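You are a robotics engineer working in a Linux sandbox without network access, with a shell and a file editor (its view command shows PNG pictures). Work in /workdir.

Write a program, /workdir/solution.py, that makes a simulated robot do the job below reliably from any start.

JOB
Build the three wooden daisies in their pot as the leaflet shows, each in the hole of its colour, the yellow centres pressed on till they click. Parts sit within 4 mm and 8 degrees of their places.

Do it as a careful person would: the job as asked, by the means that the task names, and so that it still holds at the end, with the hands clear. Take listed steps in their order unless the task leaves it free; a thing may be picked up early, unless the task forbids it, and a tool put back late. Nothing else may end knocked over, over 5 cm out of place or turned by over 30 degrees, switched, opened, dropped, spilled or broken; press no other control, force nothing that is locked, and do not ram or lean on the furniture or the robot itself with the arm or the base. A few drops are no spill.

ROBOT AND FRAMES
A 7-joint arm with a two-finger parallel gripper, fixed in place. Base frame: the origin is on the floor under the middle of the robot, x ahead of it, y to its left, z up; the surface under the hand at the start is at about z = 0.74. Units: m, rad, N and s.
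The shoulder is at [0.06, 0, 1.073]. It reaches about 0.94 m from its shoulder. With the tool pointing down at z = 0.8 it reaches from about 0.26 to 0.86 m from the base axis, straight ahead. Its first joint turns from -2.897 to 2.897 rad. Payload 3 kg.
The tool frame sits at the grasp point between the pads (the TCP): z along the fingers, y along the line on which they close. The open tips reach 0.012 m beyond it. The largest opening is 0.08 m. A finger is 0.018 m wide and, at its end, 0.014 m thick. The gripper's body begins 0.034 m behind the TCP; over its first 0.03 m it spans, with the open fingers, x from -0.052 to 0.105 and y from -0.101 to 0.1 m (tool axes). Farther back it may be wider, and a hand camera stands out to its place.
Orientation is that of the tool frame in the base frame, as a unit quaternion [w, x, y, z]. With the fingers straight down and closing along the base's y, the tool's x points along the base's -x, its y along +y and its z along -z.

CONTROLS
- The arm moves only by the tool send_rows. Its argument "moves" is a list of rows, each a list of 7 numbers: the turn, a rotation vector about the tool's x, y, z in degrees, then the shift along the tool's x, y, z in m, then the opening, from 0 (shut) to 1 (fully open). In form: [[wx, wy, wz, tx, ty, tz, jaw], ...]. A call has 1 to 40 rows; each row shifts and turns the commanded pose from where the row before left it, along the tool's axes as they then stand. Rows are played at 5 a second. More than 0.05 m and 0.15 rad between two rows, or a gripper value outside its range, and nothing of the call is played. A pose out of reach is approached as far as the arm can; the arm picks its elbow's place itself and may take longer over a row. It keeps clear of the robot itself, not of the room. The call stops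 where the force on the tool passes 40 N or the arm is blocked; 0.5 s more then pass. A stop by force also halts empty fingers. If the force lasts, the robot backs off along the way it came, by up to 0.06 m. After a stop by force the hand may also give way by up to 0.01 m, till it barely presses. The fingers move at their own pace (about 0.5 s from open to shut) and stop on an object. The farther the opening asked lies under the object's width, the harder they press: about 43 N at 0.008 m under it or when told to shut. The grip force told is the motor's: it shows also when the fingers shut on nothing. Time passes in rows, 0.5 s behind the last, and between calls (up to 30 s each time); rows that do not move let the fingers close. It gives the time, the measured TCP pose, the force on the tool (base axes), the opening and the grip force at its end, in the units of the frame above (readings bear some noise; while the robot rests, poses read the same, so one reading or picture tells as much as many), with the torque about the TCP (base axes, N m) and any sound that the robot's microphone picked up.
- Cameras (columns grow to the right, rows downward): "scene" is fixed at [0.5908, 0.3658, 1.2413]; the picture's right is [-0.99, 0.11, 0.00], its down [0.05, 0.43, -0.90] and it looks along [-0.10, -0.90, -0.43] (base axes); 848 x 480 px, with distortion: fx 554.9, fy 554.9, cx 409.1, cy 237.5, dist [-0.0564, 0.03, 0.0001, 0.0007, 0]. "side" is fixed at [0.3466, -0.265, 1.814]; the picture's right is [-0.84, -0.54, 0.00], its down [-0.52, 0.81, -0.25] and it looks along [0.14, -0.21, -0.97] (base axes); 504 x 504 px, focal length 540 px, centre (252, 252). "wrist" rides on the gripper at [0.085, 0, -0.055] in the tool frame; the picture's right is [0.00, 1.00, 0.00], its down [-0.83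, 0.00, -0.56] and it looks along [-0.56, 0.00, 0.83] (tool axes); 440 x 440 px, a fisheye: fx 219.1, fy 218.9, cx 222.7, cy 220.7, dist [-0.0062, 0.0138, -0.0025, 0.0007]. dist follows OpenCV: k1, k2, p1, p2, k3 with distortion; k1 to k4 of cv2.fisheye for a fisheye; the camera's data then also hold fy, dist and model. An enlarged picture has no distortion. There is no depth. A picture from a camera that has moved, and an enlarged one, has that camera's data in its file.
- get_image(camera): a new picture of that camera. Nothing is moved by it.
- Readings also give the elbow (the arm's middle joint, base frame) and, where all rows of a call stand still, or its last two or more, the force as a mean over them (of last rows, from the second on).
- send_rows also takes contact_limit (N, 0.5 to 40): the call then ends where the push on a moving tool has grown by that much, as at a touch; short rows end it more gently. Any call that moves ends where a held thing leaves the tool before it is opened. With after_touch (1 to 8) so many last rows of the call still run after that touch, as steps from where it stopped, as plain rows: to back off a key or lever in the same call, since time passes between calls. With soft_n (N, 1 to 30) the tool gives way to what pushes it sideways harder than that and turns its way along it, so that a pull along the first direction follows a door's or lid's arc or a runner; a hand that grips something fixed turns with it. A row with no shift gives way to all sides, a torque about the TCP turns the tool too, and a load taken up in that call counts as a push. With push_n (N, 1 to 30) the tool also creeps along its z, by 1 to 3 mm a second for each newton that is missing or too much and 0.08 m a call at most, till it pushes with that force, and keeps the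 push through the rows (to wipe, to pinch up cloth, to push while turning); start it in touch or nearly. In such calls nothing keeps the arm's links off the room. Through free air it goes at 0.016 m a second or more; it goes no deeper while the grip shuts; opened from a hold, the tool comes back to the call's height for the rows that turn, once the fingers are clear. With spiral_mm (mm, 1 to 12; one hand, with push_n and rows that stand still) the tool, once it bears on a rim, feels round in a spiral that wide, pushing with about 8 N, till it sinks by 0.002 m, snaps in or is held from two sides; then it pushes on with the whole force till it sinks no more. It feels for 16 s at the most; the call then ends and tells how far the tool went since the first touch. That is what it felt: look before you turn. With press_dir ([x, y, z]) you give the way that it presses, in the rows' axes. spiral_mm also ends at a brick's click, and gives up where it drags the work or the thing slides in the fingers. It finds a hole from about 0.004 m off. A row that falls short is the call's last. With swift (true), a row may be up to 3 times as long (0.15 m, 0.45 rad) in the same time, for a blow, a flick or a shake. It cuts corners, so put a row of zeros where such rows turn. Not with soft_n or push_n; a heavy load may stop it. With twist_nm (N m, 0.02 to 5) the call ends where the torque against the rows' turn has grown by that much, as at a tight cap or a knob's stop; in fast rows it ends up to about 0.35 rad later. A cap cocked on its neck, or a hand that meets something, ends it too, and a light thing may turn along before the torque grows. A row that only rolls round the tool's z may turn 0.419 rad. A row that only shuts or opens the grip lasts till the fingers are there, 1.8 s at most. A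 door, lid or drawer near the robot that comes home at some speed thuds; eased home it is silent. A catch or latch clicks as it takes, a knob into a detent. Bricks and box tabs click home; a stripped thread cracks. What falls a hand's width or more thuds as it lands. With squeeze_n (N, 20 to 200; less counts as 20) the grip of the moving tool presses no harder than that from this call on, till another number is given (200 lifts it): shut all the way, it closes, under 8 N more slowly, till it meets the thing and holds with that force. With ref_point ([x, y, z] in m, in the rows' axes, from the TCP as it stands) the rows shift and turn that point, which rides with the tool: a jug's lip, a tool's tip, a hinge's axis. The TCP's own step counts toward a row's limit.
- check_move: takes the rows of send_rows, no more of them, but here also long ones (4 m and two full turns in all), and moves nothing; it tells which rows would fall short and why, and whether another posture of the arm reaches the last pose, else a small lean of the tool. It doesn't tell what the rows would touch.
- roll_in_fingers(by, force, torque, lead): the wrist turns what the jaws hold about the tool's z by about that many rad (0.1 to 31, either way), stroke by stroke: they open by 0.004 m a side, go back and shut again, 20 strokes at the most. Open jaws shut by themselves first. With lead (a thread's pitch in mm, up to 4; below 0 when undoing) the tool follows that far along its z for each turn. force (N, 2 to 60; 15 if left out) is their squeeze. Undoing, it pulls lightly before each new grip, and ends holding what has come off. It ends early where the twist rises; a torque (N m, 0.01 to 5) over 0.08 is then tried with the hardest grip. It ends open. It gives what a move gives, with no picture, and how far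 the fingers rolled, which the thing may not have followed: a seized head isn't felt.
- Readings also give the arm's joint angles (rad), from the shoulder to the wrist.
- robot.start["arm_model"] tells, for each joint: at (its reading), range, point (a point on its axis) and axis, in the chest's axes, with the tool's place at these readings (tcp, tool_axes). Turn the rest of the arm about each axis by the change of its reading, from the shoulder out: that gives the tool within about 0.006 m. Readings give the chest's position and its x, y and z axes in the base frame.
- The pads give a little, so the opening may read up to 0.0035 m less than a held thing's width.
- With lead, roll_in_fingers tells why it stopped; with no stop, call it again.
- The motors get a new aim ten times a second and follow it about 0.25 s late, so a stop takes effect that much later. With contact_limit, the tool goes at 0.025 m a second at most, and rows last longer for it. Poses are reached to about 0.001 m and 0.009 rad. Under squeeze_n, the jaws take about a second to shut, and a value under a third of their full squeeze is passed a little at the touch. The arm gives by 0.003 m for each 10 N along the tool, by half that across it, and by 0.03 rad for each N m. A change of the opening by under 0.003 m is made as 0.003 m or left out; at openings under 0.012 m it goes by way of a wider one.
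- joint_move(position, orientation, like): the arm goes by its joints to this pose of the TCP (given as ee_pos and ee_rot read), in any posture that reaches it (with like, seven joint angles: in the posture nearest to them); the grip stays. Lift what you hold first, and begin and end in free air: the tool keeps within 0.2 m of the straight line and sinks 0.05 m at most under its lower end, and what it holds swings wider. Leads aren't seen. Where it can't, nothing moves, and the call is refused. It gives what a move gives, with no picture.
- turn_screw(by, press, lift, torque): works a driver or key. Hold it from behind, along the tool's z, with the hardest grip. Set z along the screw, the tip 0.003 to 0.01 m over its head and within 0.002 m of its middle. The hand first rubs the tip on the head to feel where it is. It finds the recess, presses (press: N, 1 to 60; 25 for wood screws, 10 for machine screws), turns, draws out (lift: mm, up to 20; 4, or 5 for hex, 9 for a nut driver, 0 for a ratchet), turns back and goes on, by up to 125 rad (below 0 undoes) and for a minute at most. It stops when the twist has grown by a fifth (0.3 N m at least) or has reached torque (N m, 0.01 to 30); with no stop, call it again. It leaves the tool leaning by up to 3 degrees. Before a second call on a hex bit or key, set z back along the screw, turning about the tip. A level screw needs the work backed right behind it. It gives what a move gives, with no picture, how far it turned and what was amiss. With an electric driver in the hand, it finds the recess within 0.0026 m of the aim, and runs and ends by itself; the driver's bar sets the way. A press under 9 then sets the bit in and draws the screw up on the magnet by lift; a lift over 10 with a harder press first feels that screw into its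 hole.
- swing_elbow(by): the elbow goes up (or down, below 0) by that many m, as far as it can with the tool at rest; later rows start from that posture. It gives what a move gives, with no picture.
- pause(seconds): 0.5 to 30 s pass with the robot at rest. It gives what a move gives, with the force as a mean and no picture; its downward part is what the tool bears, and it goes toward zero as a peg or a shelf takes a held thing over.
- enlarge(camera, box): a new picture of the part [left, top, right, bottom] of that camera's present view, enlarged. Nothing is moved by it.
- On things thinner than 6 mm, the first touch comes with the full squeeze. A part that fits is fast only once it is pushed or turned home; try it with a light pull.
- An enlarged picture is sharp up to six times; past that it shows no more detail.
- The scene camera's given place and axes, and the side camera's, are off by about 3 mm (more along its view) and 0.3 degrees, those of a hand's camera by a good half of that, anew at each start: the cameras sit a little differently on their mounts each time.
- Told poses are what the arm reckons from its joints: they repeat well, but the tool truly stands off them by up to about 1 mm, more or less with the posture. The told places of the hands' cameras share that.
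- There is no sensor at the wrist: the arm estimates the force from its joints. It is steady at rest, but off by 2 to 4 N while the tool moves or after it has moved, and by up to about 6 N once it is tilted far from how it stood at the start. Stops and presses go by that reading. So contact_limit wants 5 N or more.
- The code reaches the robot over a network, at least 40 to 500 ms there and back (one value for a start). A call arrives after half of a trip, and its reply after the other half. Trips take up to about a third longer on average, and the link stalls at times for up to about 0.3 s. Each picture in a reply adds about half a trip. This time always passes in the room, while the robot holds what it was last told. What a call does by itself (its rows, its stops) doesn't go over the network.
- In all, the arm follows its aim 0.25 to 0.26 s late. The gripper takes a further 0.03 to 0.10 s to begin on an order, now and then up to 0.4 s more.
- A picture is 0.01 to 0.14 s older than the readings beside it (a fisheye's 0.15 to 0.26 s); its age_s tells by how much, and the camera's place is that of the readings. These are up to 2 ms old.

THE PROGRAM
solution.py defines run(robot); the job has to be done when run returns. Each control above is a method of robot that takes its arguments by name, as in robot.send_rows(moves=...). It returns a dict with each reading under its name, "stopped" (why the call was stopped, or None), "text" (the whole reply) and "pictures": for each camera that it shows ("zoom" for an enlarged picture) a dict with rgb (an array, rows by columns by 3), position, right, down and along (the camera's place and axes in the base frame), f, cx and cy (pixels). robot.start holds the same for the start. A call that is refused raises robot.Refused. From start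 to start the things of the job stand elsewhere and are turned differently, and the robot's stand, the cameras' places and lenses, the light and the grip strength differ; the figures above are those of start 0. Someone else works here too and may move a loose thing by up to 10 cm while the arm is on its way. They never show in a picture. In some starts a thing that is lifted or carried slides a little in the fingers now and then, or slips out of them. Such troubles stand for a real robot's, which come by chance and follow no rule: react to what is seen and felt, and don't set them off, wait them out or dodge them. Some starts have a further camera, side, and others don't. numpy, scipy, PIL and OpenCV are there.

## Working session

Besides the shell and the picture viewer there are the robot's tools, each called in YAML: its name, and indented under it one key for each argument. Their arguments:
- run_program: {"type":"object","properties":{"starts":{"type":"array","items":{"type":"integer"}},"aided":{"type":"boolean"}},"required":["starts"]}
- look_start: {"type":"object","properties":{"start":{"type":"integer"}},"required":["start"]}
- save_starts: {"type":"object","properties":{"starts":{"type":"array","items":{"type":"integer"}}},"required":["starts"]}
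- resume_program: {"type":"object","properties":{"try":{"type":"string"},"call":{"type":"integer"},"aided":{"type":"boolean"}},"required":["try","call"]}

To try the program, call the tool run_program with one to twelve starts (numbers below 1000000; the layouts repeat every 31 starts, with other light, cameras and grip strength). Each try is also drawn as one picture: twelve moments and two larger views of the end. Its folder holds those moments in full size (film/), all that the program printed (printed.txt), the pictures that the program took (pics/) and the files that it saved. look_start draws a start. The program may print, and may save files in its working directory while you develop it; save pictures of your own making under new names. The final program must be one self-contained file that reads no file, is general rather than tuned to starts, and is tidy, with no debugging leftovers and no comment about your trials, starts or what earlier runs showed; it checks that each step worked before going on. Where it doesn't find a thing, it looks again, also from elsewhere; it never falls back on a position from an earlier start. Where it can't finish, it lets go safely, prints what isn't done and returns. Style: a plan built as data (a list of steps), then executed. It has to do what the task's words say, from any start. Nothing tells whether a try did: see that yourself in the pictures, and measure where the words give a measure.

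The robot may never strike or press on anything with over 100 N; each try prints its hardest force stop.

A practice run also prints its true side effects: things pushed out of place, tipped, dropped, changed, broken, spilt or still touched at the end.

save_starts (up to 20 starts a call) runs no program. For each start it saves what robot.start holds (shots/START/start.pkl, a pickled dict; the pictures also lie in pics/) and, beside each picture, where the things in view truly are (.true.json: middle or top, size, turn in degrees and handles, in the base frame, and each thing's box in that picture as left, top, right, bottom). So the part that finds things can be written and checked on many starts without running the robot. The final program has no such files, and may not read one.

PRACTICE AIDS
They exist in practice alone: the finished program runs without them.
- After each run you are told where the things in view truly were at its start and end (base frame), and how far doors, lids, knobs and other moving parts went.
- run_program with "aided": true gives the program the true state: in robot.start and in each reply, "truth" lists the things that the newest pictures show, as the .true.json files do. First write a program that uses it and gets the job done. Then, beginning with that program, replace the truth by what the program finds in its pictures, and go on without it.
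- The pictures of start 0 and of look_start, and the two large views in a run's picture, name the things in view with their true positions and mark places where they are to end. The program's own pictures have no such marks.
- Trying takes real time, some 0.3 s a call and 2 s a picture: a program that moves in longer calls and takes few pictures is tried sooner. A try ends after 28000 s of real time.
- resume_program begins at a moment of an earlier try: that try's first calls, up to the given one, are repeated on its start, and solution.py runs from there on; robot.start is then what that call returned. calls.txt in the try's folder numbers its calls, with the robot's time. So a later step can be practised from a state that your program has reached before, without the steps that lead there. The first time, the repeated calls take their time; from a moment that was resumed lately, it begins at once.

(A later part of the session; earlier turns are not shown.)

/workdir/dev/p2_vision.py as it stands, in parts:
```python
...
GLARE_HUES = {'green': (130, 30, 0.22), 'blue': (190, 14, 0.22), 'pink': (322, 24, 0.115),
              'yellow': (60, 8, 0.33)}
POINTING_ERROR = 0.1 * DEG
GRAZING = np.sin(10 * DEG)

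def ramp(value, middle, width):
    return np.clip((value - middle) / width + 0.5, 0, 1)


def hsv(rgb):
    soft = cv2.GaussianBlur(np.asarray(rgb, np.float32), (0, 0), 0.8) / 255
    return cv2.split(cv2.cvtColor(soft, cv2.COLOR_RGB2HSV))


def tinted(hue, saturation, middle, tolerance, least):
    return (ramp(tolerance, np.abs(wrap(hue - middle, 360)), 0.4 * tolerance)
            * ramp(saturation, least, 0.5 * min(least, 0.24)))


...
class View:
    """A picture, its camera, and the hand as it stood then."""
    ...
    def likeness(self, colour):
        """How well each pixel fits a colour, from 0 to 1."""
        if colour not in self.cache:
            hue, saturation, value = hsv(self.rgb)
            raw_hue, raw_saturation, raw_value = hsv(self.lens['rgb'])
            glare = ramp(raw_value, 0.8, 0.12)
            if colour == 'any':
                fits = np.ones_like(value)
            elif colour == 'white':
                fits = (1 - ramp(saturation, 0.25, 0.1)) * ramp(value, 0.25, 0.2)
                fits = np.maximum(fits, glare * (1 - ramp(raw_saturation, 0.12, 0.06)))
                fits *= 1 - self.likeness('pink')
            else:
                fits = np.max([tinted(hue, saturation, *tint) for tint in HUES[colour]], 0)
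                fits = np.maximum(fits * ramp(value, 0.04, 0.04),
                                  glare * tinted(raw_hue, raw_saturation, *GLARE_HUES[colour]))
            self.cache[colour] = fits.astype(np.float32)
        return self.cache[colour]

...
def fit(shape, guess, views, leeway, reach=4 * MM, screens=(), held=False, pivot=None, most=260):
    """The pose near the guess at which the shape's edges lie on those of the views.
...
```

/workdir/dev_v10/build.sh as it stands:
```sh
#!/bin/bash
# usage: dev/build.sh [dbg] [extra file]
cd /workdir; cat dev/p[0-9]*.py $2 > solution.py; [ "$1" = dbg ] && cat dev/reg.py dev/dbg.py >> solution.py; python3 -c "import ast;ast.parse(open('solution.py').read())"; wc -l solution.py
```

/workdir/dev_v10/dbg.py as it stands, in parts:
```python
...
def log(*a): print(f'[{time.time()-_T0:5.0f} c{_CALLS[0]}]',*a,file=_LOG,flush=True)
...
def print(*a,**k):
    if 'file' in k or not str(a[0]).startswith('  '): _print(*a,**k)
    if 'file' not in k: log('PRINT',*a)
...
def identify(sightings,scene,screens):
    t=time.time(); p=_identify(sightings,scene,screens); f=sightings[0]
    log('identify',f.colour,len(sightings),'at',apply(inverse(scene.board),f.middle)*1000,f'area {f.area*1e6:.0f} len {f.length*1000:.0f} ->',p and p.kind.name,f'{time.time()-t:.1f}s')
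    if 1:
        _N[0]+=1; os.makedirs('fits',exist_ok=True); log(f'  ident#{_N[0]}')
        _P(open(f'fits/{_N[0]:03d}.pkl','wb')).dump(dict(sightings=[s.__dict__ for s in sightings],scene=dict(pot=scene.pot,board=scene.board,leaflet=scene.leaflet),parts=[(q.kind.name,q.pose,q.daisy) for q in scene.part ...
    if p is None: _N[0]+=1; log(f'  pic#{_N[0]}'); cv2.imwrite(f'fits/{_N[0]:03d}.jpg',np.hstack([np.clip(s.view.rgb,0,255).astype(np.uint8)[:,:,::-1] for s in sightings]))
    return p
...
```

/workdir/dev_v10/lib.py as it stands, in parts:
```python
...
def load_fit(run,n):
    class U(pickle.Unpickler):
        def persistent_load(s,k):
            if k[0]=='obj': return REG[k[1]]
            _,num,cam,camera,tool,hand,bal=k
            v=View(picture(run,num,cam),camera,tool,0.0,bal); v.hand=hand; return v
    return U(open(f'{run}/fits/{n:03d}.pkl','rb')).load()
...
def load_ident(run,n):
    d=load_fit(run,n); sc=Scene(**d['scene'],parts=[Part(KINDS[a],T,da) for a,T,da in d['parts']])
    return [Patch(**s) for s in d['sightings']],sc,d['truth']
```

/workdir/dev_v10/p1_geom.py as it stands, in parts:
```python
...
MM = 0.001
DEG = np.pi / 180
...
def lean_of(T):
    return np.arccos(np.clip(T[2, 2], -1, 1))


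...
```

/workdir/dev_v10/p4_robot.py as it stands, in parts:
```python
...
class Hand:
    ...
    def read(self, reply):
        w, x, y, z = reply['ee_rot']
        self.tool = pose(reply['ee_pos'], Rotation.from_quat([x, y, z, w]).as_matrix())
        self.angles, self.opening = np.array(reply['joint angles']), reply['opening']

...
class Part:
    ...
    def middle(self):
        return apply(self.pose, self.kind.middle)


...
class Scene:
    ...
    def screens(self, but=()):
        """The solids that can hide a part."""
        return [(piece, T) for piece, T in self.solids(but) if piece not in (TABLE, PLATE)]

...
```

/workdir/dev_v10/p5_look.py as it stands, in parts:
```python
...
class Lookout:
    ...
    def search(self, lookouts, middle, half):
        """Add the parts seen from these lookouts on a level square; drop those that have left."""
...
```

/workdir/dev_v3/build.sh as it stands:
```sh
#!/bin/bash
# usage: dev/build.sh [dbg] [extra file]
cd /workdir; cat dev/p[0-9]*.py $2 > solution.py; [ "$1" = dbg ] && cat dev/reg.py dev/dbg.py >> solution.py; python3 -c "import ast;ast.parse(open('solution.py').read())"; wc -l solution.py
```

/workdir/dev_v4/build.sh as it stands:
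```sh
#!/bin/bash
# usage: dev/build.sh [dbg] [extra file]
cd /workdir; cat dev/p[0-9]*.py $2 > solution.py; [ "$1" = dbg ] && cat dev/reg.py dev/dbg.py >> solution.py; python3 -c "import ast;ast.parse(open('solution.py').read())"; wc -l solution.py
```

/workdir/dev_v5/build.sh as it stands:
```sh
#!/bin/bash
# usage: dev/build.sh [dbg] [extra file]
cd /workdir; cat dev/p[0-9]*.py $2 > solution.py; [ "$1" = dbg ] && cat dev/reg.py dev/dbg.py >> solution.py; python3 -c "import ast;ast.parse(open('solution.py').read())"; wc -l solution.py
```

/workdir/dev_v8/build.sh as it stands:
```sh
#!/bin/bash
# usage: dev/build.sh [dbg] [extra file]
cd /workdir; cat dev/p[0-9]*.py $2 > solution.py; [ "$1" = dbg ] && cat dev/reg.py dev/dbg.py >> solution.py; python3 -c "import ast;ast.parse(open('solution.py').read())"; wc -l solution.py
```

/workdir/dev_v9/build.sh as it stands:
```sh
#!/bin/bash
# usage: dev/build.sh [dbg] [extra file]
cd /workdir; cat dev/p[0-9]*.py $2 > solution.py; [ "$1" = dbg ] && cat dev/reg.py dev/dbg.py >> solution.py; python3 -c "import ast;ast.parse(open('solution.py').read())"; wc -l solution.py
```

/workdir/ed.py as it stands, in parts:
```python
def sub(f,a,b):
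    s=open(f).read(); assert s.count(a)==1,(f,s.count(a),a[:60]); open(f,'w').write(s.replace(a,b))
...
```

```bash
cd /workdir && sed -n 290,560p dev/p6_job.py
```

```text
            lambda T: awkwardness(hand.chain, room, T, opening, 0.0) is not None,
            straight(hand.aim, -0.4 * UP, 5 * MM))
        hand.follow(list(down), contact_limit=TOUCH)
        self.let_go()

    def set_down(self):
        """Put the held part on a free spot of the board."""
        hand, scene, kind = self.hand, self.scene, self.load
        best = self.best_setting_down(kind, self.grip, self.hold, hand.tool[:3, 3], scene)
        if best is None or self.unseen:
            self.unload()
            return
        _, let_go, at_rest = best
        tool = let_go @ inverse(self.hold)
        self.travel(shifted(tool, 20 * MM * UP))
        hand.feel(tool)
        self.let_go()
        scene.parts.append(Part(kind, at_rest))
        self.look_again(scene.parts[-1])

    def move_aside(self, part):
        """Carry a part to a free spot, if it can be taken; tells whether it could."""
        choice = self.come_over(self.choices(part, None))
        if choice is not None:
            self.pick(choice)
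            self.set_down()
        return choice is not None

    def shoves(self, part):
        """Level strokes on which the shut fingertips push a part into the open; the best first."""
        scene, chain, found = self.scene, self.hand.chain, []
        room, others = Room(scene.solids()), Room(scene.solids([part]))
        things, middle = Room(scene.screens([part])), part.middle()
        skin, options = apply(part.pose, part.kind.skin), grasps(part, scene)
        some_grasps = options[::len(options) // 25 + 1]
        least = np.minimum(things.gaps(skin, 0.0), 0) - 1.5 * MM

        def openness(slide):
            place = np.array([*(middle + slide)[:2], scene.board[2, 3] + 50 * MM])
            moved = Part(part.kind, shifted(part.pose, slide))
            return (0.5 * things.gaps(place[None], 0.0, 0.1).min()
                    - 0.1 * ~scene.on_board(place, 20 * MM)
                    + min(np.linalg.norm(place - apply(scene.board, BEHIND_POT)), 0.18)
                    + 0.04 * self.can_take(moved, scene.without(part), some_grasps))

        def slides_freely(slide):
            return (things.gaps(skin + slide, 0.0) > least).all()

        def hand_fits(T):
            return awkwardness(chain, others, T, 0.0, 0.0) is not None

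        now = openness(0.0)
        for way in map(level, np.arange(0, 360, 20) * DEG):
            slides = list(itertools.takewhile(slides_freely, np.outer(SHOVE_LENGTHS, way)))
            gains = [openness(slide) - now for slide in slides]
            ahead, aside = (skin - middle) @ way, (skin - middle) @ np.cross(UP, way)
            back = middle + (ahead[np.abs(aside) < 18 * MM].min() - RUN_UP) * way
            for heading, tilt, roll in itertools.product(
                    range(0, 360, 30), range(-60, 61, 15), (0, -18, 18)):
                axes = tool_axes(bearing(way) + heading * DEG, tilt * DEG)
                axes = axes @ turn([roll * DEG, 0, 0])
                if max(gains, default=0) < 2 * MM or abs(axes[:, 2] @ way) > 0.35:
                    continue
                tips = back - (np.abs(way @ axes[:, :2]) @ SHUT_TIPS) * way
                tips[2] = scene.floor(middle) + 3 * MM + np.abs(axes[2, :2]) @ SHUT_TIPS
                T = pose(tips - TIP_Z * axes[:, 2], axes)
                cost = awkwardness(chain, room, T, 0.0, 0.035)
                if cost is None:
                    continue
                ends = (shifted(T, slide + RUN_UP * way) for slide in slides)
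                reached = len(list(itertools.takewhile(hand_fits, ends)))
                k = max(range(reached), key=gains.__getitem__, default=None)
                if k is not None and gains[k] > 2 * MM:
                    found.append((cost + (abs(tilt) + abs(roll)) / 60 - 300 * gains[k],
                                  [T] + straight(T, slides[k] + RUN_UP * way, 5 * MM)))
        return [stroke for _, stroke in sorted(found, key=FIRST)]

    def stroke(self, strokes):
        """Push along the first list of poses that the shut fingertips can get to, if any."""
        hand = self.hand
        hand.shut()
        for poses in strokes[:8]:
            legs = self.way_to(shifted(poses[0], 30 * MM * UP))
            if legs:
                hand.go(legs)
                if not hand.feel(poses[0]):
                    hand.settle(poses[0], TIP_Z * UP, 0.5 * MM)
                    hand.follow(poses[1:], contact_limit=TOUCH)
                    last = np.argmin([np.linalg.norm((T - hand.tool)[:3, 3]) for T in poses])
                    hand.follow(poses[last::-1])
                hand.shift(30 * MM * UP, stride=6 * MM)
                return True
        return False

    def free(self, parts):
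        """Make room round one of these parts, none of which can be grasped: take a neighbour away,
        or push the part into the open."""
        scene = self.scene
        for part, other in itertools.product(parts, scene.loose()):
            if (other not in parts and not other.kind.is_stem
                    and np.linalg.norm(other.middle() - part.middle()) < 0.1
                    and self.can_take(part, scene.without(other), grasps(part, scene))
                    and self.move_aside(other)):
                return
        for part in parts:
            self.look_at(part.middle(), 0.2)
            self.look_again(part)
            if self.stroke(self.shoves(part)):
                self.forget(part)
                return
        for part in parts:
            self.forget(part)
        raise Mishap(f'no {parts[0].kind.name} can be reached')

    def fetch(self, kind, daisy):
        """Take a part of a kind in a grasp that will also do at its daisy."""
        detour_cost = DETOUR_COST
        for _ in range(6):
            self.find_missing()
            parts = self.scene.loose(kind)
            if not parts:
                raise Mishap(f'no {kind.name} can be found')
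            choices = [choice for part in parts
                       for choice in self.choices(part, daisy, detour_cost)]
            choice = self.come_over(sorted(choices, key=COST))
            if choice is None:
                self.free(parts)
                continue
            self.pick(choice)
            if not choice.detour:
                return
            self.set_down()
            detour_cost += DETOUR_COST
        raise Mishap(f'no grasp of the {kind.name} will do')

    # building in

    def mate(self, kind, daisy):
        """A point of the hole or the stem that the held part goes to."""
        meet = travel_on_stem(kind, self.hold, self.scene, daisy)[0]
        height = meet if kind.is_stem else meet - 12 * MM
        return apply(self.scene.seat(kind, daisy), height * UP)

    def load_solids(self, tool):
        return [(piece, tool @ self.hold) for piece in self.load.bulk]

    def view_past_load(self, point):
        view = self.hand.close_up(point, 0.032)
        view.hand += self.load_solids(view.tool)
        return view

    def measure_pot(self, views):
        scene = self.scene
        screens = [(piece, T) for piece, T in scene.screens() if piece not in POT.bulk]
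        pot, score = fit(POT, scene.pot, views, (2, 2, 0.3, 0, 0, 0.3), 3 * MM, screens)
        if score < 0.3:
            raise Mishap('the hole does not show')
        scene.pot = pot

    def measure_daisy(self, daisy, views):
        """Find how a stem leans in its hole: by its top bloom, or by itself if it has none."""
        scene = self.scene
        stem, *rest = scene.stack(daisy)
        top = next((part for part in rest[::-1] if part.kind.name.endswith('bloom')), stem)
        plumb, pivot = upright(stem.pose[:3, 3], spin_of(stem.pose)), top.kind.height * UP
        leans = [(0, 0, 0), *circle(1.4 * DEG, 0, 4)]
        guesses = [top.pose] + [plumb @ pose(axes=turn(lean)) @ inverse(stem.pose) @ top.pose
                                for lean in leans]
        leeway = (1.2, 1.2, 0, 0.3, 0.3, 0) if top is stem else (1.5, 1.5, 0.3, 1, 1, 3)
        T, score = best_fit(top.kind, guesses, views, leeway, 2 * MM, scene.screens([top, stem]),
                            pivot=pivot)
        if score < 0.25:
            raise Mishap(f'the {top.kind.name} does not show')
        scene.lean(daisy, apply(T, pivot))

    def come_to_mate(self, kind, daisy, over):
        """Go to a pose over the held part's seat, and measure that from beside and from there."""
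        hand, room, mate = self.hand, Room(self.scene.solids()), self.mate(kind, daisy)
        asides, views = [], []
        for reach, side in itertools.product((0.05, 0.03, 0.075), (90, -90, 135, -135, 45, -45)):
            T = shifted(over, 15 * MM * UP + reach * level(heading_and_lean(over)[0] + side * DEG))
            cost = awkwardness(hand.chain, room, T, hand.opening, 0.0)
            screens = hand_solids(T, hand.opening) + self.load_solids(T)
            eye = (T @ hand.mount)[:3, 3]
            if cost is not None and not hidden(eye, mate[None], screens, -4 * MM)[0]:
                asides.append((cost + 40 * abs(reach - 0.05) + abs(np.cos(side * DEG)), T))
        for _, T in sorted(asides, key=FIRST)[:5]:
            legs = self.way_to(T)
            if legs:
                hand.go(legs)
                views.append(self.view_past_load(mate))
                break
        self.travel(over)
        if self.measure_hold():
            raise Mishap(f'the {kind.name} has slid in the fingers')
        views.append(self.view_past_load(mate))
        if kind.is_stem:
            self.measure_pot(views)
        else:
            self.measure_daisy(daisy, views)

    def thread(self, daisy):
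        """Put the held stem into its hole, or the held part on its stem."""
        hand, scene, kind = self.hand, self.scene, self.load
        spins = [spin for _, spin in self.placings(kind, self.grip, self.hold, daisy, scene)]
        meet, enter, release = travel_on_stem(kind, self.hold, scene, daisy)

        def tool_at(height, nudge=(0, 0)):
            tool = scene.seat(kind, daisy) @ upright(height * UP, spin) @ inverse(self.hold)
            return shifted(tool, turn(heading_and_lean(tool)[0] * UP) @ [*nudge, 0])

        def height_of_foot():
            self.check_load()
            return (inverse(scene.seat(kind, daisy)) @ hand.tool @ self.hold)[2, 3]

        for spin in np.roll(spins, -self.setbacks) if self.setbacks < 3 + 2 * kind.is_stem else ():
            if self.way_to(tool_at(meet + 16 * MM)):
                break
        else:
            self.set_down()
            raise Mishap(f'the {kind.name} has to be taken another way')
        self.come_to_mate(kind, daisy, tool_at(meet + 16 * MM))
        for mouth in sorted({meet, enter}, reverse=True):
            probe = mouth - min(8 * MM, mouth - release - 1.5 * MM)
            for nudge in NUDGES:
                if not hand.feel(tool_at(mouth + 3.5 * MM, nudge)):
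                    hand.settle(tool_at(mouth + 3.5 * MM, nudge), self.hold[:3, 3], 0.3 * MM)
                    hand.feel(tool_at(probe, nudge), stride=2.3 * MM)
                if height_of_foot() < probe + 2 * MM:
                    break
                hand.shift((mouth + 6 * MM - height_of_foot()) * UP, stride=4 * MM)
                if mouth == meet:
                    self.measure_hold()
            else:
                raise Mishap(f'the {kind.name} did not go in')
        if not kind.is_stem:
            scene.lean(daisy, scene.stack(daisy)[0].pose[:3, 3] + UP)
        hand.feel(tool_at(release - 1.5 * MM, nudge), stride=3 * MM)
        self.check_load()
        self.let_go(scene.stack(daisy))

    def find_on_seat(self, kind, daisy, views, rises=(0.0,)):
        """Whether the views show a part on its seat, which then counts as built in.

        One that shows so much higher is stuck on the stem, and counts as loose.
        """
        scene = self.scene
        seat = scene.seat(kind, daisy)
        if kind.is_stem:
            T, score = fit(kind, seat, views, (0.5, 0.5, 1, 0.7, 0.7, 0), 3 * MM, scene.screens(),
                           pivot=HOLE_DEPTH * UP)
        else:
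            spins = np.arange(0, 360 / kind.order, 12) * DEG if kind.order else [0]
            guesses = [seat @ upright(rise * UP, spin) for rise in rises for spin in spins]
            T, score = best_fit(kind, guesses, views, (1, 1, 2, 1, 1, 6), 4 * MM, scene.screens())
        if score < 0.33:
            return False
        spin, sits = spin_of(T) - spin_of(seat), T[2, 3] < seat[2, 3] + 4 * MM
        scene.parts.append(Part(kind, spun(seat, spin), daisy) if sits else Part(kind, T))
        return sits

    def fell_on_seat(self, kind, daisy):
        """Whether a part that went missing over its seat has ended up on it."""
        seat = self.scene.seat(kind, daisy)
        if np.linalg.norm((self.last_seen - seat[:3, 3])[:2]) > 0.02:
            return False
        meet = travel_on_stem(kind, np.eye(4), self.scene, daisy)[0]
        middle = apply(seat, kind.middle + meet / 2 * UP * (not kind.is_stem))
        views = [self.hand.close_up(middle, kind.radius + meet / 3 + 8 * MM)
                 for side in (-0.7, 0.7) if self.look_at(middle, 0.2, side)]
        return self.find_on_seat(kind, daisy, views, np.arange(0, meet - 2 * MM, 5 * MM))
```

```bash
cd /workdir && grep -n -B8 -A8 "fit#75 " runs/056_start327/log.txt | cut -c1-200; python3 - <<'E'
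import cv2,numpy as np
a=[cv2.resize(cv2.imread(f'/workdir/runs/056_start327/fits/{n:03d}.jpg'),(440,440)) for n in (75,76)]
cv2.imwrite('/tmp/a8.png',np.hstack(a))
E
```

```text
233-[  488 c231]     rows 7 {} -> [611.6 103.5 937.1] F [1.0, -0.2, -2.3] open 0.0238 0.0 q [ 0.31  0.21 -0.12  2.17  0.04  0.74  0.69]  
234-[  489 c232]   fit#74 find_on_seat leaf sleeve n=1 score 0.66 [610.4 104.8 805.1] lean 0.4 spin -30.5 moved [-0.38  0.45 -0.23] [ 0.18 -0.38 -0.52] err [ 0.28 -0.21  0.07] (true yaw -30.0 tilt 0)
235-[  490 c232] === STEP align the leaf sleeve of the pink daisy
236-[  490 c232] === STEP mount the leaf sleeve of the white daisy
237-[  492 c232]  choices leaf sleeve [-107.48   97.     13.09] 10 [(1.7, -15, 0), (1.8, -22, 0), (2.0, -22, 0), (2.1, 15, 0)] 2.0s
238-[  494 c233]     rows 1 {'squeeze_n': 36} -> [611.6 103.5 937. ] F [1.1, -0.2, -2.4] open 0.0268 0.0 q [ 0.31  0.21 -0.12  2.17  0.04  0.74  0.69]  
239-[  494 c233]   route to [747.4 176.1 808.9] head 116 tilt -15 roll -0 [1, 55, 0] [943, 943, 929, 929, 922, 899, 899, 892, 832, 808] 0.3s
240-[  500 c234]     rows 23 {} -> [748.2 176.8 807.6] F [0.1, 0.0, -0.5] open 0.0268 0.1 q [ 0.2   0.83  0.11  1.53 -0.48  0.8  -1.41]  
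241:[  501 c235]   fit#75 refit leaf sleeve n=1 score 0.00 [747.4 176.3 749.1] lean 0.2 spin 165.9 moved [0.03 0.17 0.03] [ 0.03 -0.17 -0.41] err [ 0.42 -0.7   0.09] (true yaw 167.0 tilt 0)
242-[  501 c235]   fit#76 refit leaf sleeve n=1 score 0.00 [747.4 176.5 749. ] lean 0.0 spin 165.8 moved [0.07 0.11 0.  ] [ 0.   -0.   -0.16] err [ 0.42 -0.53 -0.03] (true yaw 167.0 tilt 0)
243-[  501 c235] PRINT mount the leaf sleeve of the white daisy: the leaf sleeve is not where it was
244-[  502 c236]     rows 4 {} -> [748.3 176.5 837.3] F [0.0, -0.4, -0.7] open 0.0268 0.0 q [ 0.2   0.78  0.12  1.54 -0.47  0.84 -1.43]  
245-[  502 c236]   route to [727.3 183.5 928. ] head -20 tilt -15 roll 0 [0, 51, 0] [840, 851, 861, 872, 882, 893, 903, 914, 924] 0.2s
246-[  505 c237]     rows 19 {} -> [727.8 183.7 927.2] F [0.7, -0.9, -1.0] open 0.0268 0.2 q [ 0.29  0.74 -0.09  1.31  0.21  1.32  0.5 ]  
247-[  507 c239]   route to [733.2 160.2 928. ] head 49 tilt -15 roll -0 [0, 26, 0] [928, 928, 928, 928, 928] 0.1s
248-[  509 c240]     rows 11 {} -> [733.8 160.5 926.8] F [-0.7, -0.4, -0.4] open 0.0268 0.0 q [ 0.26  0.74  0.02  1.32 -0.15  1.31 -0.52]  
249-[  511 c242]   fit#77 refit leaf sleeve n=2 score 0.60 [676.8 206.7 749.7] lean 0.2 spin -11.2 moved [ 0.   -0.01  0.09] [ 0.01 -0.01  0.04] err [ 0.78 -1.32  0.67] (true yaw 169.0 tilt 0)
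```

View /tmp/a8.png

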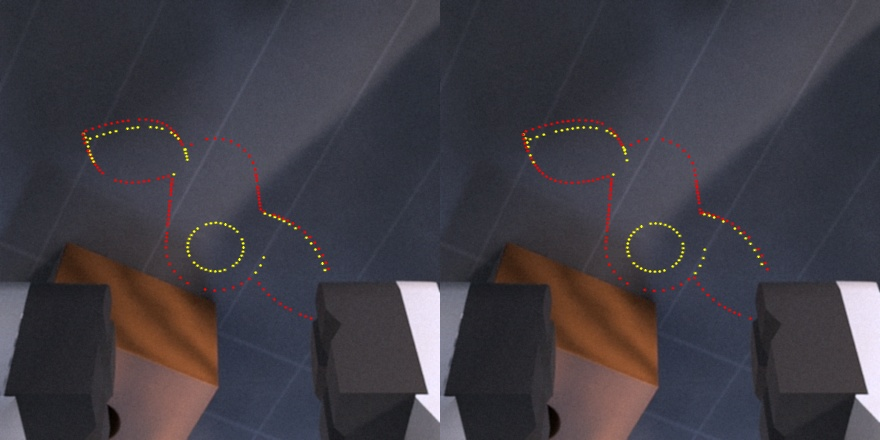

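```bash
cd /workdir && cat > /tmp/a9.py <<'E'
exec(open('dev/lib.py').read())
import re
np.set_printoptions(precision=1,suppress=True,linewidth=180)
cases=[]
for run in ('runs/055_start327','runs/055_start362','runs/050_start244','runs/056_start327','runs/056_start362','runs/055_start351','runs/055_start305'):
    L=open(run+'/log.txt').read().splitlines()
    for i,l in enumerate(L):
        if 'identify yellow' in l and '-> yellow' in l: cases.append((run,int(re.search(r'ident#(\d+)',L[i+1])[1])))
base=View.likeness
def variant(w):
    def lk(self,colour):
        if colour!='yellow' or not w: return base(self,colour)
        if 'y2' not in self.cache:
            h,s,v=hsv(self.lens['rgb'])
            self.cache['y2']=np.maximum(base(self,colour),w*ramp(v,0.86,0.08)*tinted(h,s,65,17,0.06)).astype(np.float32)
        return self.cache['y2']
    return lk
for run,n in cases:
    row=[]
    for w in (0,0.48,0.9):
        View.likeness=variant(w)
        s,sc,tr=load_ident(run,n); p=identify(s,sc,sc.screens())
        if p is None: row.append('None'); continue
        t=min((t for t in tr if t['name']=='daisy centre'),key=lambda t:np.linalg.norm(t['centre']-p.middle()))
        sco=fit(p.kind,p.pose,[q.view for q in s],(1,1,1,0,0,1),2*MM,sc.screens())[1]
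        row.append(f"{sco:.2f} lean {lean_of(p.pose)/DEG:4.0f} err {np.linalg.norm(t['centre']-p.middle())*1000:.1f}")
    print(run[5:],n,'true',t['tilt'],' | '.join(row),flush=True)
E
time python3 /tmp/a9.py
```

```text
055_start327 31 true 0 0.75 lean    0 err 0.9 | 0.75 lean    0 err 0.9 | 0.75 lean    0 err 0.9
055_start327 34 true 0 0.65 lean    0 err 0.9 | 0.68 lean    0 err 0.9 | 0.72 lean    0 err 0.9
055_start327 38 true 0 0.38 lean    0 err 1.2 | 0.43 lean    0 err 1.1 | 0.47 lean    0 err 1.1
055_start362 30 true 0 0.40 lean   14 err 3.7 | 0.43 lean    0 err 1.8 | 0.46 lean    0 err 1.9
055_start362 33 true 0 0.55 lean    0 err 1.8 | 0.61 lean    0 err 1.8 | 0.70 lean    0 err 1.8
055_start362 36 true 0 0.51 lean    0 err 1.5 | 0.58 lean    0 err 1.5 | 0.65 lean    0 err 1.5
050_start244 29 true 90 0.60 lean   92 err 0.7 | 0.60 lean   92 err 0.7 | 0.60 lean   92 err 0.7
050_start244 32 true 0 0.78 lean    0 err 0.3 | 0.78 lean    0 err 0.3 | 0.78 lean    0 err 0.3
050_start244 36 true 0 0.50 lean    0 err 0.1 | 0.58 lean    0 err 0.0 | 0.67 lean    0 err 0.0
050_start244 48 true 0 0.52 lean  100 err 7.1 | 0.53 lean    0 err 0.1 | 0.59 lean    0 err 0.1
056_start327 33 true 0 0.75 lean    0 err 0.9 | 0.75 lean    0 err 0.9 | 0.75 lean    0 err 0.9
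056_start327 36 true 0 0.63 lean    0 err 0.9 | 0.66 lean    0 err 0.9 | 0.70 lean    0 err 0.9
056_start327 39 true 0 0.38 lean   22 err 3.6 | 0.43 lean   22 err 3.6 | 0.47 lean    0 err 0.9
056_start362 30 true 0 0.39 lean   14 err 3.6 | 0.42 lean   14 err 3.6 | 0.44 lean   14 err 3.5
056_start362 33 true 0 0.56 lean    0 err 1.8 | 0.61 lean    0 err 1.8 | 0.70 lean    0 err 1.8
056_start362 36 true 0 0.52 lean    0 err 1.5 | 0.59 lean    0 err 1.5 | 0.66 lean    0 err 1.5
055_start351 31 true 0 0.63 lean    0 err 2.8 | 0.66 lean    0 err 2.8 | 0.72 lean    0 err 2.8
055_start351 34 true 0 0.76 lean    0 err 3.1 | 0.76 lean    0 err 3.1 | 0.77 lean    0 err 3.1
055_start351 37 true 0 0.65 lean    0 err 2.8 | 0.71 lean    0 err 2.8 | 0.78 lean    0 err 2.8
055_start305 33 true 0 0.81 lean    0 err 1.9 | 0.81 lean    0 err 1.9 | 0.81 lean    0 err 1.9
055_start305 36 true 0 0.82 lean    0 err 1.7 | 0.82 lean    0 err 1.7 | 0.82 lean    0 err 1.7
055_start305 39 true 0 0.78 lean    0 err 1.2 | 0.78 lean    0 err 1.2 | 0.78 lean    0 err 1.2
real	1m58.362s
user	1m58.102s
sys	0m0.207s
```

```bash
cd /workdir && PYTHONPATH=. python3 - <<'E'
from ed import *
sub(V,'''              'yellow': (60, 8, 0.33)}
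''','''              'yellow': (60, 8, 0.33)}
BLOWN_YELLOW = (65, 17, 0.06)   # too like sunlit wood to count for more than half
''')
sub(V,'''            self.cache[colour] = fits''','''            if colour == 'yellow':
                fits = fits.clip(0.48 * glare * tinted(raw_hue, raw_saturation, *BLOWN_YELLOW))
            self.cache[colour] = fits''')
E
cat > /tmp/a10.py <<'E'
exec(open('dev/lib.py').read())
import re, multiprocessing as mp
new=View.likeness
ns=dict(globals()); src=open('dev_v10/p2_vision.py').read(); exec(src,ns); old=ns['View'].likeness
def one(run):
    out=[]; seen={}
    for l in open(run+'/log.txt').read().splitlines():
        m=re.search(r'fit#(\d+) (\S+) (.+?) (held )?n=(\d) score ([\d.]+)',l)
        if not m or m[3] in('BOARD','OPEN_FINGERTIPS'): continue
        key=(m[2],m[3]); seen[key]=seen.get(key,0)+1
        if seen[key]>2 and float(m[6])>0.33: continue
        r=[]
        for f in (old,new):
            View.likeness=f
            try: d=load_fit(run,int(m[1]))
            except Exception: break
            r.append(fit(d['shape'],d['result'],d['views'],d['leeway'],d['reach'],d['screens'],d['held'],d['pivot']))
        if len(r)==2: out.append((run[5:],m[1],m[2],m[3],r[0][1],r[1][1],1000*np.linalg.norm(r[0][0][:3,3]-r[1][0][:3,3])))
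    return out
if __name__=='__main__':
    runs=sorted(glob.glob('runs/047_*')+glob.glob('runs/056_*')+glob.glob('runs/037_*'))
    with mp.Pool(2) as p: res=sum(p.map(one,runs),[])
    d=np.array([r[5]-r[4] for r in res]); print(len(res),'mean change',d.mean().round(4))
    print('worst'); [print('  ',*r[:4],np.round(r[4:],2)) for r in sorted(res,key=lambda r:r[5]-r[4])[:6]]
    print('low before'); [print('  ',*r[:4],np.round(r[4:],2)) for r in res if r[4]<0.33 and r[5]-r[4]>0.02][:20]
    print('largest moves'); [print('  ',*r[:4],np.round(r[4:],2)) for r in sorted(res,key=lambda r:-r[6])[:4]]
E
time python3 /tmp/a10.py
```

```text
921 mean change 0.0101
worst
   047_start131 119 measure_hold yellow centre [0.57 0.54 0.02]
   056_start244 104 measure_hold yellow centre [0.64 0.64 0.01]
   056_start327 120 measure_hold yellow centre [0.65 0.64 0.  ]
   056_start327 162 measure_daisy large blue bloom [0.73 0.73 0.  ]
   047_start131 127 measure_spins large white bloom [0.69 0.69 0.  ]
   037_start24 124 measure_daisy small white bloom [0.73 0.73 0.  ]
low before
   047_start155 14 refit small pink bloom [0.28 0.42 0.31]
   056_start244 5 refit large pink bloom [0.16 0.65 1.12]
   056_start244 6 refit large pink bloom [0.14 0.66 0.1 ]
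   056_start244 14 refit small pink bloom [0.22 0.7  0.51]
   056_start244 15 refit small pink bloom [0.19 0.7  0.65]
largest moves
   056_start244 5 refit large pink bloom [0.16 0.65 1.12]
   056_start244 15 refit small pink bloom [0.19 0.7  0.65]
   056_start244 14 refit small pink bloom [0.22 0.7  0.51]
   056_start244 46 measure_pot POT [0.34 0.7  0.47]
real	1m27.674s
user	2m40.559s
sys	0m4.013s
```

```bash
cd /workdir && cp -r dev dev_v11 && dev/build.sh && python3 -m py_compile solution.py && awk 'length>100' solution.py | wc -l && grep -cE "truth|pickle|imwrite|open\(" solution.py; md5sum solution.py
```

```text
2372 solution.py
0
0
aa193dffbb9b35edba09606071dda936  solution.py
```

run_program:
  starts: [3101,3102,3104,3105,3107,3108]
  aided: false

```text
start 3101: the program ran to its end; ended at 711 s after 548 calls; force stops 0; side effects: none; picture: runs/057_start3101/film.png
truly, at the start (base frame, m): short stem middle [0.8, 0.22, 0.804], turned -90.0 degrees; leaf sleeve middle [0.799, 0.064, 0.762], turned -68.0 degrees; large blue bloom middle [0.82, -0.136, 0.756], turned -32.0 degrees; medium stem middle [0.8, 0.29, 0.818], turned -90.0 degrees; leaf sleeve middle [0.759, 0.287, 0.762], turned -100.0 degrees; large pink bloom middle [0.7, -0.297, 0.756], turned 173.0 degrees; small white bloom middle [0.685, -0.09, 0.759], turned -90.0 degrees; long stem middle [0.8, 0.36, 0.833], turned -90.0 degrees; leaf sleeve middle [0.691, 0.325, 0.762], turned -105.0 degrees; large white bloom middle [0.818, -0.292, 0.756], turned 85.0 degrees; small pink bloom middle [0.685, -0.175, 0.759], turned -90.0 degrees; daisy centre middle [0.59, 0.22, 0.756], turned -90.0 degrees; daisy centre middle [0.599, 0.309, 0.756], turned -153.0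 degrees; daisy centre middle [0.488, 0.351, 0.749], turned -92.0 degrees; daisy pot middle [0.68, 0.07, 0.777], turned -90.0 degrees
truly, at the end (base frame, m): short stem middle [0.66, 0.035, 0.832], turned -165.0 degrees; leaf sleeve middle [0.66, 0.105, 0.818], turned -31.0 degrees; large blue bloom middle [0.659, 0.034, 0.867], turned -18.0 degrees; medium stem middle [0.66, 0.105, 0.846], turned -166.0 degrees; leaf sleeve middle [0.72, 0.07, 0.818], turned -151.0 degrees; large pink bloom middle [0.66, 0.104, 0.887], turned 162.0 degrees; small white bloom middle [0.66, 0.104, 0.898], turned -45.0 degrees; long stem middle [0.72, 0.07, 0.861], turned -89.0 degrees; leaf sleeve middle [0.66, 0.035, 0.818], turned -90.0 degrees; large white bloom middle [0.72, 0.07, 0.917], turned -18.0 degrees; small pink bloom middle [0.72, 0.07, 0.928], turned -45.0 degrees; daisy centre middle [0.66, 0.105, 0.91], turned -116.0 degrees; daisy centre middle [0.66, 0.035, 0.882], turned -51.0 degrees; daisy centre middle [0.72, 0.07, 0.94], turned 164.0 degrees; daisy pot middle [0.68, 0.07, 0.777], turned -90.0 degrees; daisy work board middle [0.7, 0.07, 0.756], turned -90.0 degrees
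mount the yellow centre of the white daisy: the yellow centre lies otherwise than it seemed
The three daisies are built.

start 3102: the program ran to its end; ended at 795 s after 533 calls; force stops 0; side effects: none; picture: runs/057_start3102/film.png
truly, at the start (base frame, m): short stem middle [0.75, 0.07, 0.804], turned -90.0 degrees; leaf sleeve middle [0.745, -0.043, 0.762], turned 61.0 degrees; large blue bloom middle [0.762, -0.206, 0.756], turned 158.0 degrees; medium stem middle [0.75, 0.14, 0.818], turned -90.0 degrees; leaf sleeve middle [0.64, 0.14, 0.762], turned 0.0 degrees; large pink bloom middle [0.616, -0.394, 0.756], turned -93.0 degrees; small white bloom middle [0.635, -0.24, 0.759], turned -90.0 degrees; long stem middle [0.75, 0.21, 0.833], turned -90.0 degrees; leaf sleeve middle [0.808, 0.181, 0.762], turned 109.0 degrees; large white bloom middle [0.699, -0.402, 0.756], turned 27.0 degrees; small pink bloom middle [0.635, -0.325, 0.759], turned -90.0 degrees; daisy centre middle [0.538, -0.224, 0.756], turned -47.0 degrees; daisy centre middle [0.441, 0.206, 0.748], turned 73.0 degrees; daisy centre middle [0.338, 0.105, 0.747], turned -17.0 degrees; daisy pot middle [0.63, -0.08, 0.777], turned -90.0 degrees
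truly, at the end (base frame, m): short stem middle [0.61, -0.115, 0.832], turned 180.0 degrees; leaf sleeve middle [0.67, -0.08, 0.818], turned 30.0 degrees; large blue bloom middle [0.61, -0.116, 0.867], turned 162.0 degrees; medium stem middle [0.61, -0.045, 0.846], turned -180.0 degrees; leaf sleeve middle [0.61, -0.045, 0.818], turned -30.0 degrees; large pink bloom middle [0.61, -0.046, 0.887], turned -126.0 degrees; small white bloom middle [0.61, -0.046, 0.898], turned -180.0 degrees; long stem middle [0.67, -0.081, 0.861], turned 165.0 degrees; leaf sleeve middle [0.61, -0.115, 0.818], turned 90.0 degrees; large white bloom middle [0.67, -0.083, 0.917], turned 54.0 degrees; small pink bloom middle [0.67, -0.082, 0.928], turned -90.0 degrees; daisy centre middle [0.61, -0.116, 0.882], turned 119.0 degrees; daisy centre middle [0.67, -0.083, 0.94], turned 2.0 degrees; daisy centre middle [0.61, -0.045, 0.91], turned -25.0 degrees; daisy pot middle [0.63, -0.08, 0.777], turned -90.0 degrees; daisy work board middle [0.65, -0.08, 0.756], turned -90.0 degrees
mount the yellow centre of the white daisy: the yellow centre lies otherwise than it seemed
mount the yellow centre of the white daisy: the yellow centre lies otherwise than it seemed
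The three daisies are built.

start 3104: the program ran to its end; ended at 693 s after 580 calls; force stops 0; side effects: none; picture: runs/057_start3104/film.png
truly, at the start (base frame, m): short stem middle [0.75, 0.22, 0.804], turned -90.0 degrees; leaf sleeve middle [0.789, 0.095, 0.762], turned 12.0 degrees; large blue bloom middle [0.76, 0.014, 0.756], turned -37.0 degrees; medium stem middle [0.75, 0.29, 0.818], turned -90.0 degrees; leaf sleeve middle [0.694, 0.243, 0.762], turned -82.0 degrees; large pink bloom middle [0.656, -0.301, 0.756], turned -119.0 degrees; small white bloom middle [0.635, -0.09, 0.759], turned -90.0 degrees; long stem middle [0.75, 0.36, 0.833], turned -90.0 degrees; leaf sleeve middle [0.799, 0.353, 0.762], turned -24.0 degrees; large white bloom middle [0.754, -0.177, 0.756], turned 138.0 degrees; small pink bloom middle [0.635, -0.175, 0.759], turned -90.0 degrees; daisy centre middle [0.54, 0.22, 0.756], turned -90.0 degrees; daisy centre middle [0.497, 0.306, 0.756], turned -154.0 degrees; daisy centre middle [0.561, 0.435, 0.756], turned -84.0 degrees
truly, at the end (base frame, m): short stem middle [0.61, 0.035, 0.832], turned -105.0 degrees; leaf sleeve middle [0.61, 0.106, 0.818], turned 151.0 degrees; large blue bloom middle [0.609, 0.035, 0.867], turned 18.0 degrees; medium stem middle [0.61, 0.106, 0.846], turned -106.0 degrees; leaf sleeve middle [0.61, 0.035, 0.818], turned -90.0 degrees; large pink bloom middle [0.61, 0.105, 0.887], turned -90.0 degrees; small white bloom middle [0.61, 0.105, 0.898], turned -45.0 degrees; long stem middle [0.67, 0.071, 0.861], turned -45.0 degrees; leaf sleeve middle [0.67, 0.07, 0.818], turned 30.0 degrees; large white bloom middle [0.669, 0.071, 0.917], turned 162.0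 degrees; small pink bloom middle [0.669, 0.071, 0.928], turned -45.0 degrees; daisy centre middle [0.67, 0.071, 0.94], turned -120.0 degrees; daisy centre middle [0.61, 0.035, 0.882], turned -51.0 degrees; daisy centre middle [0.61, 0.106, 0.91], turned -126.0 degrees; daisy pot middle [0.63, 0.07, 0.777], turned -90.0 degrees; daisy work board middle [0.65, 0.07, 0.756], turned -90.0 degrees
mount the leaf sleeve of the pink daisy: the arm stopped on its way: stopped in row 9: the held thing left the tool; the commanded pose is now the measured one
The three daisies are built.

start 3105: the program ran to its end; ended at 648 s after 548 calls; force stops 0; side effects: none; picture: runs/057_start3105/film.png
truly, at the start (base frame, m): short stem middle [0.8, 0.27, 0.804], turned -90.0 degrees; leaf sleeve middle [0.74, 0.247, 0.762], turned -5.0 degrees; large blue bloom middle [0.805, -0.052, 0.756], turned -136.0 degrees; medium stem middle [0.8, 0.34, 0.818], turned -90.0 degrees; leaf sleeve middle [0.69, 0.34, 0.762], turned 0.0 degrees; large pink bloom middle [0.82, -0.134, 0.756], turned 17.0 degrees; small white bloom middle [0.685, -0.04, 0.759], turned -90.0 degrees; long stem middle [0.8, 0.41, 0.833], turned -90.0 degrees; leaf sleeve middle [0.731, 0.456, 0.762], turned -147.0 degrees; large white bloom middle [0.682, -0.24, 0.756], turned 81.0 degrees; small pink bloom middle [0.685, -0.125, 0.759], turned -90.0 degrees; daisy centre middle [0.573, -0.038, 0.756], turned 129.0 degrees; daisy centre middle [0.557, 0.361, 0.756], turned -90.0 degrees; daisy centre middle [0.462, 0.371, 0.747], turned 90.0 degrees; daisy pot middle [0.68, 0.12, 0.777], turned -90.0 degrees; daisy work board middle [0.7, 0.12, 0.756], turned -90.0 degrees
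truly, at the end (base frame, m): short stem middle [0.66, 0.085, 0.832], turned -165.0 degrees; leaf sleeve middle [0.72, 0.119, 0.818], turned 31.0 degrees; large blue bloom middle [0.659, 0.085, 0.867], turned 126.0 degrees; medium stem middle [0.66, 0.155, 0.846], turned -105.0 degrees; leaf sleeve middle [0.659, 0.084, 0.818], turned 90.0 degrees; large pink bloom middle [0.659, 0.155, 0.887], turned 90.0 degrees; small white bloom middle [0.66, 0.155, 0.898], turned -45.0 degrees; long stem middle [0.72, 0.12, 0.861], turned 135.0 degrees; leaf sleeve middle [0.66, 0.155, 0.818], turned 150.0 degrees; large white bloom middle [0.72, 0.119, 0.917], turned 90.0 degrees; small pink bloom middle [0.72, 0.12, 0.928], turned -45.0 degrees; daisy centre middle [0.72, 0.12, 0.94], turned 159.0 degrees; daisy centre middle [0.66, 0.085, 0.882], turned 15.0 degrees; daisy centre middle [0.66, 0.155, 0.91], turned 57.0 degrees; daisy pot middle [0.68, 0.12, 0.777], turned -90.0 degrees; daisy work board middle [0.7, 0.12, 0.756], turned -90.0 degrees
mount the yellow centre of the pink daisy: the yellow centre lies otherwise than it seemed
The three daisies are built.

start 3107: the program ran to its end; ended at 859 s after 596 calls; force stops 0; side effects: none; picture: runs/057_start3107/film.png
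truly, at the start (base frame, m): short stem middle [0.8, 0.07, 0.804], turned -90.0 degrees; leaf sleeve middle [0.751, 0.085, 0.762], turned 31.0 degrees; large blue bloom middle [0.823, -0.022, 0.756], turned 48.0 degrees; medium stem middle [0.8, 0.14, 0.818], turned -90.0 degrees; leaf sleeve middle [0.847, -0.105, 0.762], turned -76.0 degrees; large pink bloom middle [0.752, -0.486, 0.756], turned -103.0 degrees; small white bloom middle [0.685, -0.24, 0.759], turned -90.0 degrees; long stem middle [0.8, 0.21, 0.833], turned -90.0 degrees; leaf sleeve middle [0.857, 0.259, 0.762], turned -134.0 degrees; large white bloom middle [0.861, -0.353, 0.756], turned -99.0 degrees; small pink bloom middle [0.685, -0.325, 0.759], turned -90.0 degrees; daisy centre middle [0.59, 0.07, 0.756], turned -90.0 degrees; daisy centre middle [0.51, 0.197, 0.747], turned -132.0 degrees; daisy centre middle [0.59, 0.21, 0.756], turned -90.0 degrees; daisy pot middle [0.68, -0.08, 0.777], turned -90.0 degrees
truly, at the end (base frame, m): short stem middle [0.66, -0.115, 0.832], turned 164.0 degrees; leaf sleeve middle [0.66, -0.115, 0.818], turned 90.0 degrees; large blue bloom middle [0.659, -0.115, 0.867], turned 126.0 degrees; medium stem middle [0.66, -0.045, 0.846], turned -105.0 degrees; leaf sleeve middle [0.66, -0.045, 0.818], turned 150.0 degrees; large pink bloom middle [0.66, -0.045, 0.887], turned -162.0 degrees; small white bloom middle [0.66, -0.045, 0.898], turned 180.0 degrees; long stem middle [0.72, -0.08, 0.861], turned -120.0 degrees; leaf sleeve middle [0.72, -0.08, 0.818], turned 30.0 degrees; large white bloom middle [0.72, -0.08, 0.917], turned -54.0 degrees; small pink bloom middle [0.72, -0.08, 0.928], turned -90.0 degrees; daisy centre middle [0.66, -0.045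, 0.91], turned -117.0 degrees; daisy centre middle [0.72, -0.08, 0.94], turned -86.0 degrees; daisy centre middle [0.659, -0.115, 0.882], turned 32.0 degrees; daisy pot middle [0.68, -0.08, 0.777], turned -90.0 degrees; daisy work board middle [0.7, -0.08, 0.756], turned -90.0 degrees
mount the leaf sleeve of the pink daisy: things have moved near the leaf sleeve
The three daisies are built.

start 3108: the program ran to its end; ended at 646 s after 513 calls; force stops 0; side effects: none; picture: runs/057_start3108/film.png
truly, at the start (base frame, m): short stem middle [0.75, 0.07, 0.804], turned -90.0 degrees; leaf sleeve middle [0.766, -0.007, 0.762], turned -60.0 degrees; large blue bloom middle [0.73, -0.225, 0.756], turned -90.0 degrees; medium stem middle [0.75, 0.14, 0.818], turned -90.0 degrees; leaf sleeve middle [0.649, 0.039, 0.762], turned 55.0 degrees; large pink bloom middle [0.715, -0.436, 0.756], turned 138.0 degrees; small white bloom middle [0.635, -0.24, 0.759], turned -90.0 degrees; long stem middle [0.75, 0.21, 0.833], turned -90.0 degrees; leaf sleeve middle [0.694, 0.22, 0.762], turned 80.0 degrees; large white bloom middle [0.826, -0.362, 0.754], turned 117.0 degrees; small pink bloom middle [0.635, -0.325, 0.759], turned -90.0 degrees; daisy centre middle [0.54, 0.07, 0.756], turned -90.0 degrees; daisy centre middle [0.388, 0.154, 0.747], turned 136.0 degrees; daisy centre middle [0.562, 0.202, 0.756], turned -88.0 degrees; daisy pot middle [0.63, -0.08, 0.777], turned -90.0 degrees; daisy work board middle [0.65, -0.08, 0.756], turned -90.0 degrees
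truly, at the end (base frame, m): short stem middle [0.61, -0.115, 0.832], turned -135.0 degrees; leaf sleeve middle [0.67, -0.08, 0.818], turned 30.0 degrees; large blue bloom middle [0.61, -0.115, 0.867], turned -126.0 degrees; medium stem middle [0.61, -0.045, 0.846], turned -165.0 degrees; leaf sleeve middle [0.61, -0.045, 0.818], turned -29.0 degrees; large pink bloom middle [0.61, -0.045, 0.887], turned 127.0 degrees; small white bloom middle [0.61, -0.045, 0.898], turned -180.0 degrees; long stem middle [0.67, -0.08, 0.861], turned -180.0 degrees; leaf sleeve middle [0.61, -0.115, 0.818], turned 90.0 degrees; large white bloom middle [0.67, -0.081, 0.917], turned -126.0 degrees; small pink bloom middle [0.67, -0.08, 0.928], turned -90.0 degrees; daisy centre middle [0.61, -0.045, 0.91], turned -117.0 degrees; daisy centre middle [0.67, -0.081, 0.94], turned 137.0 degrees; daisy centre middle [0.61, -0.115, 0.882], turned 35.0 degrees; daisy pot middle [0.63, -0.08, 0.777], turned -90.0 degrees; daisy work board middle [0.65, -0.08, 0.756], turned -90.0 degrees
mount the yellow centre of the pink daisy: the yellow centre lies otherwise than it seemed
The three daisies are built.
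```

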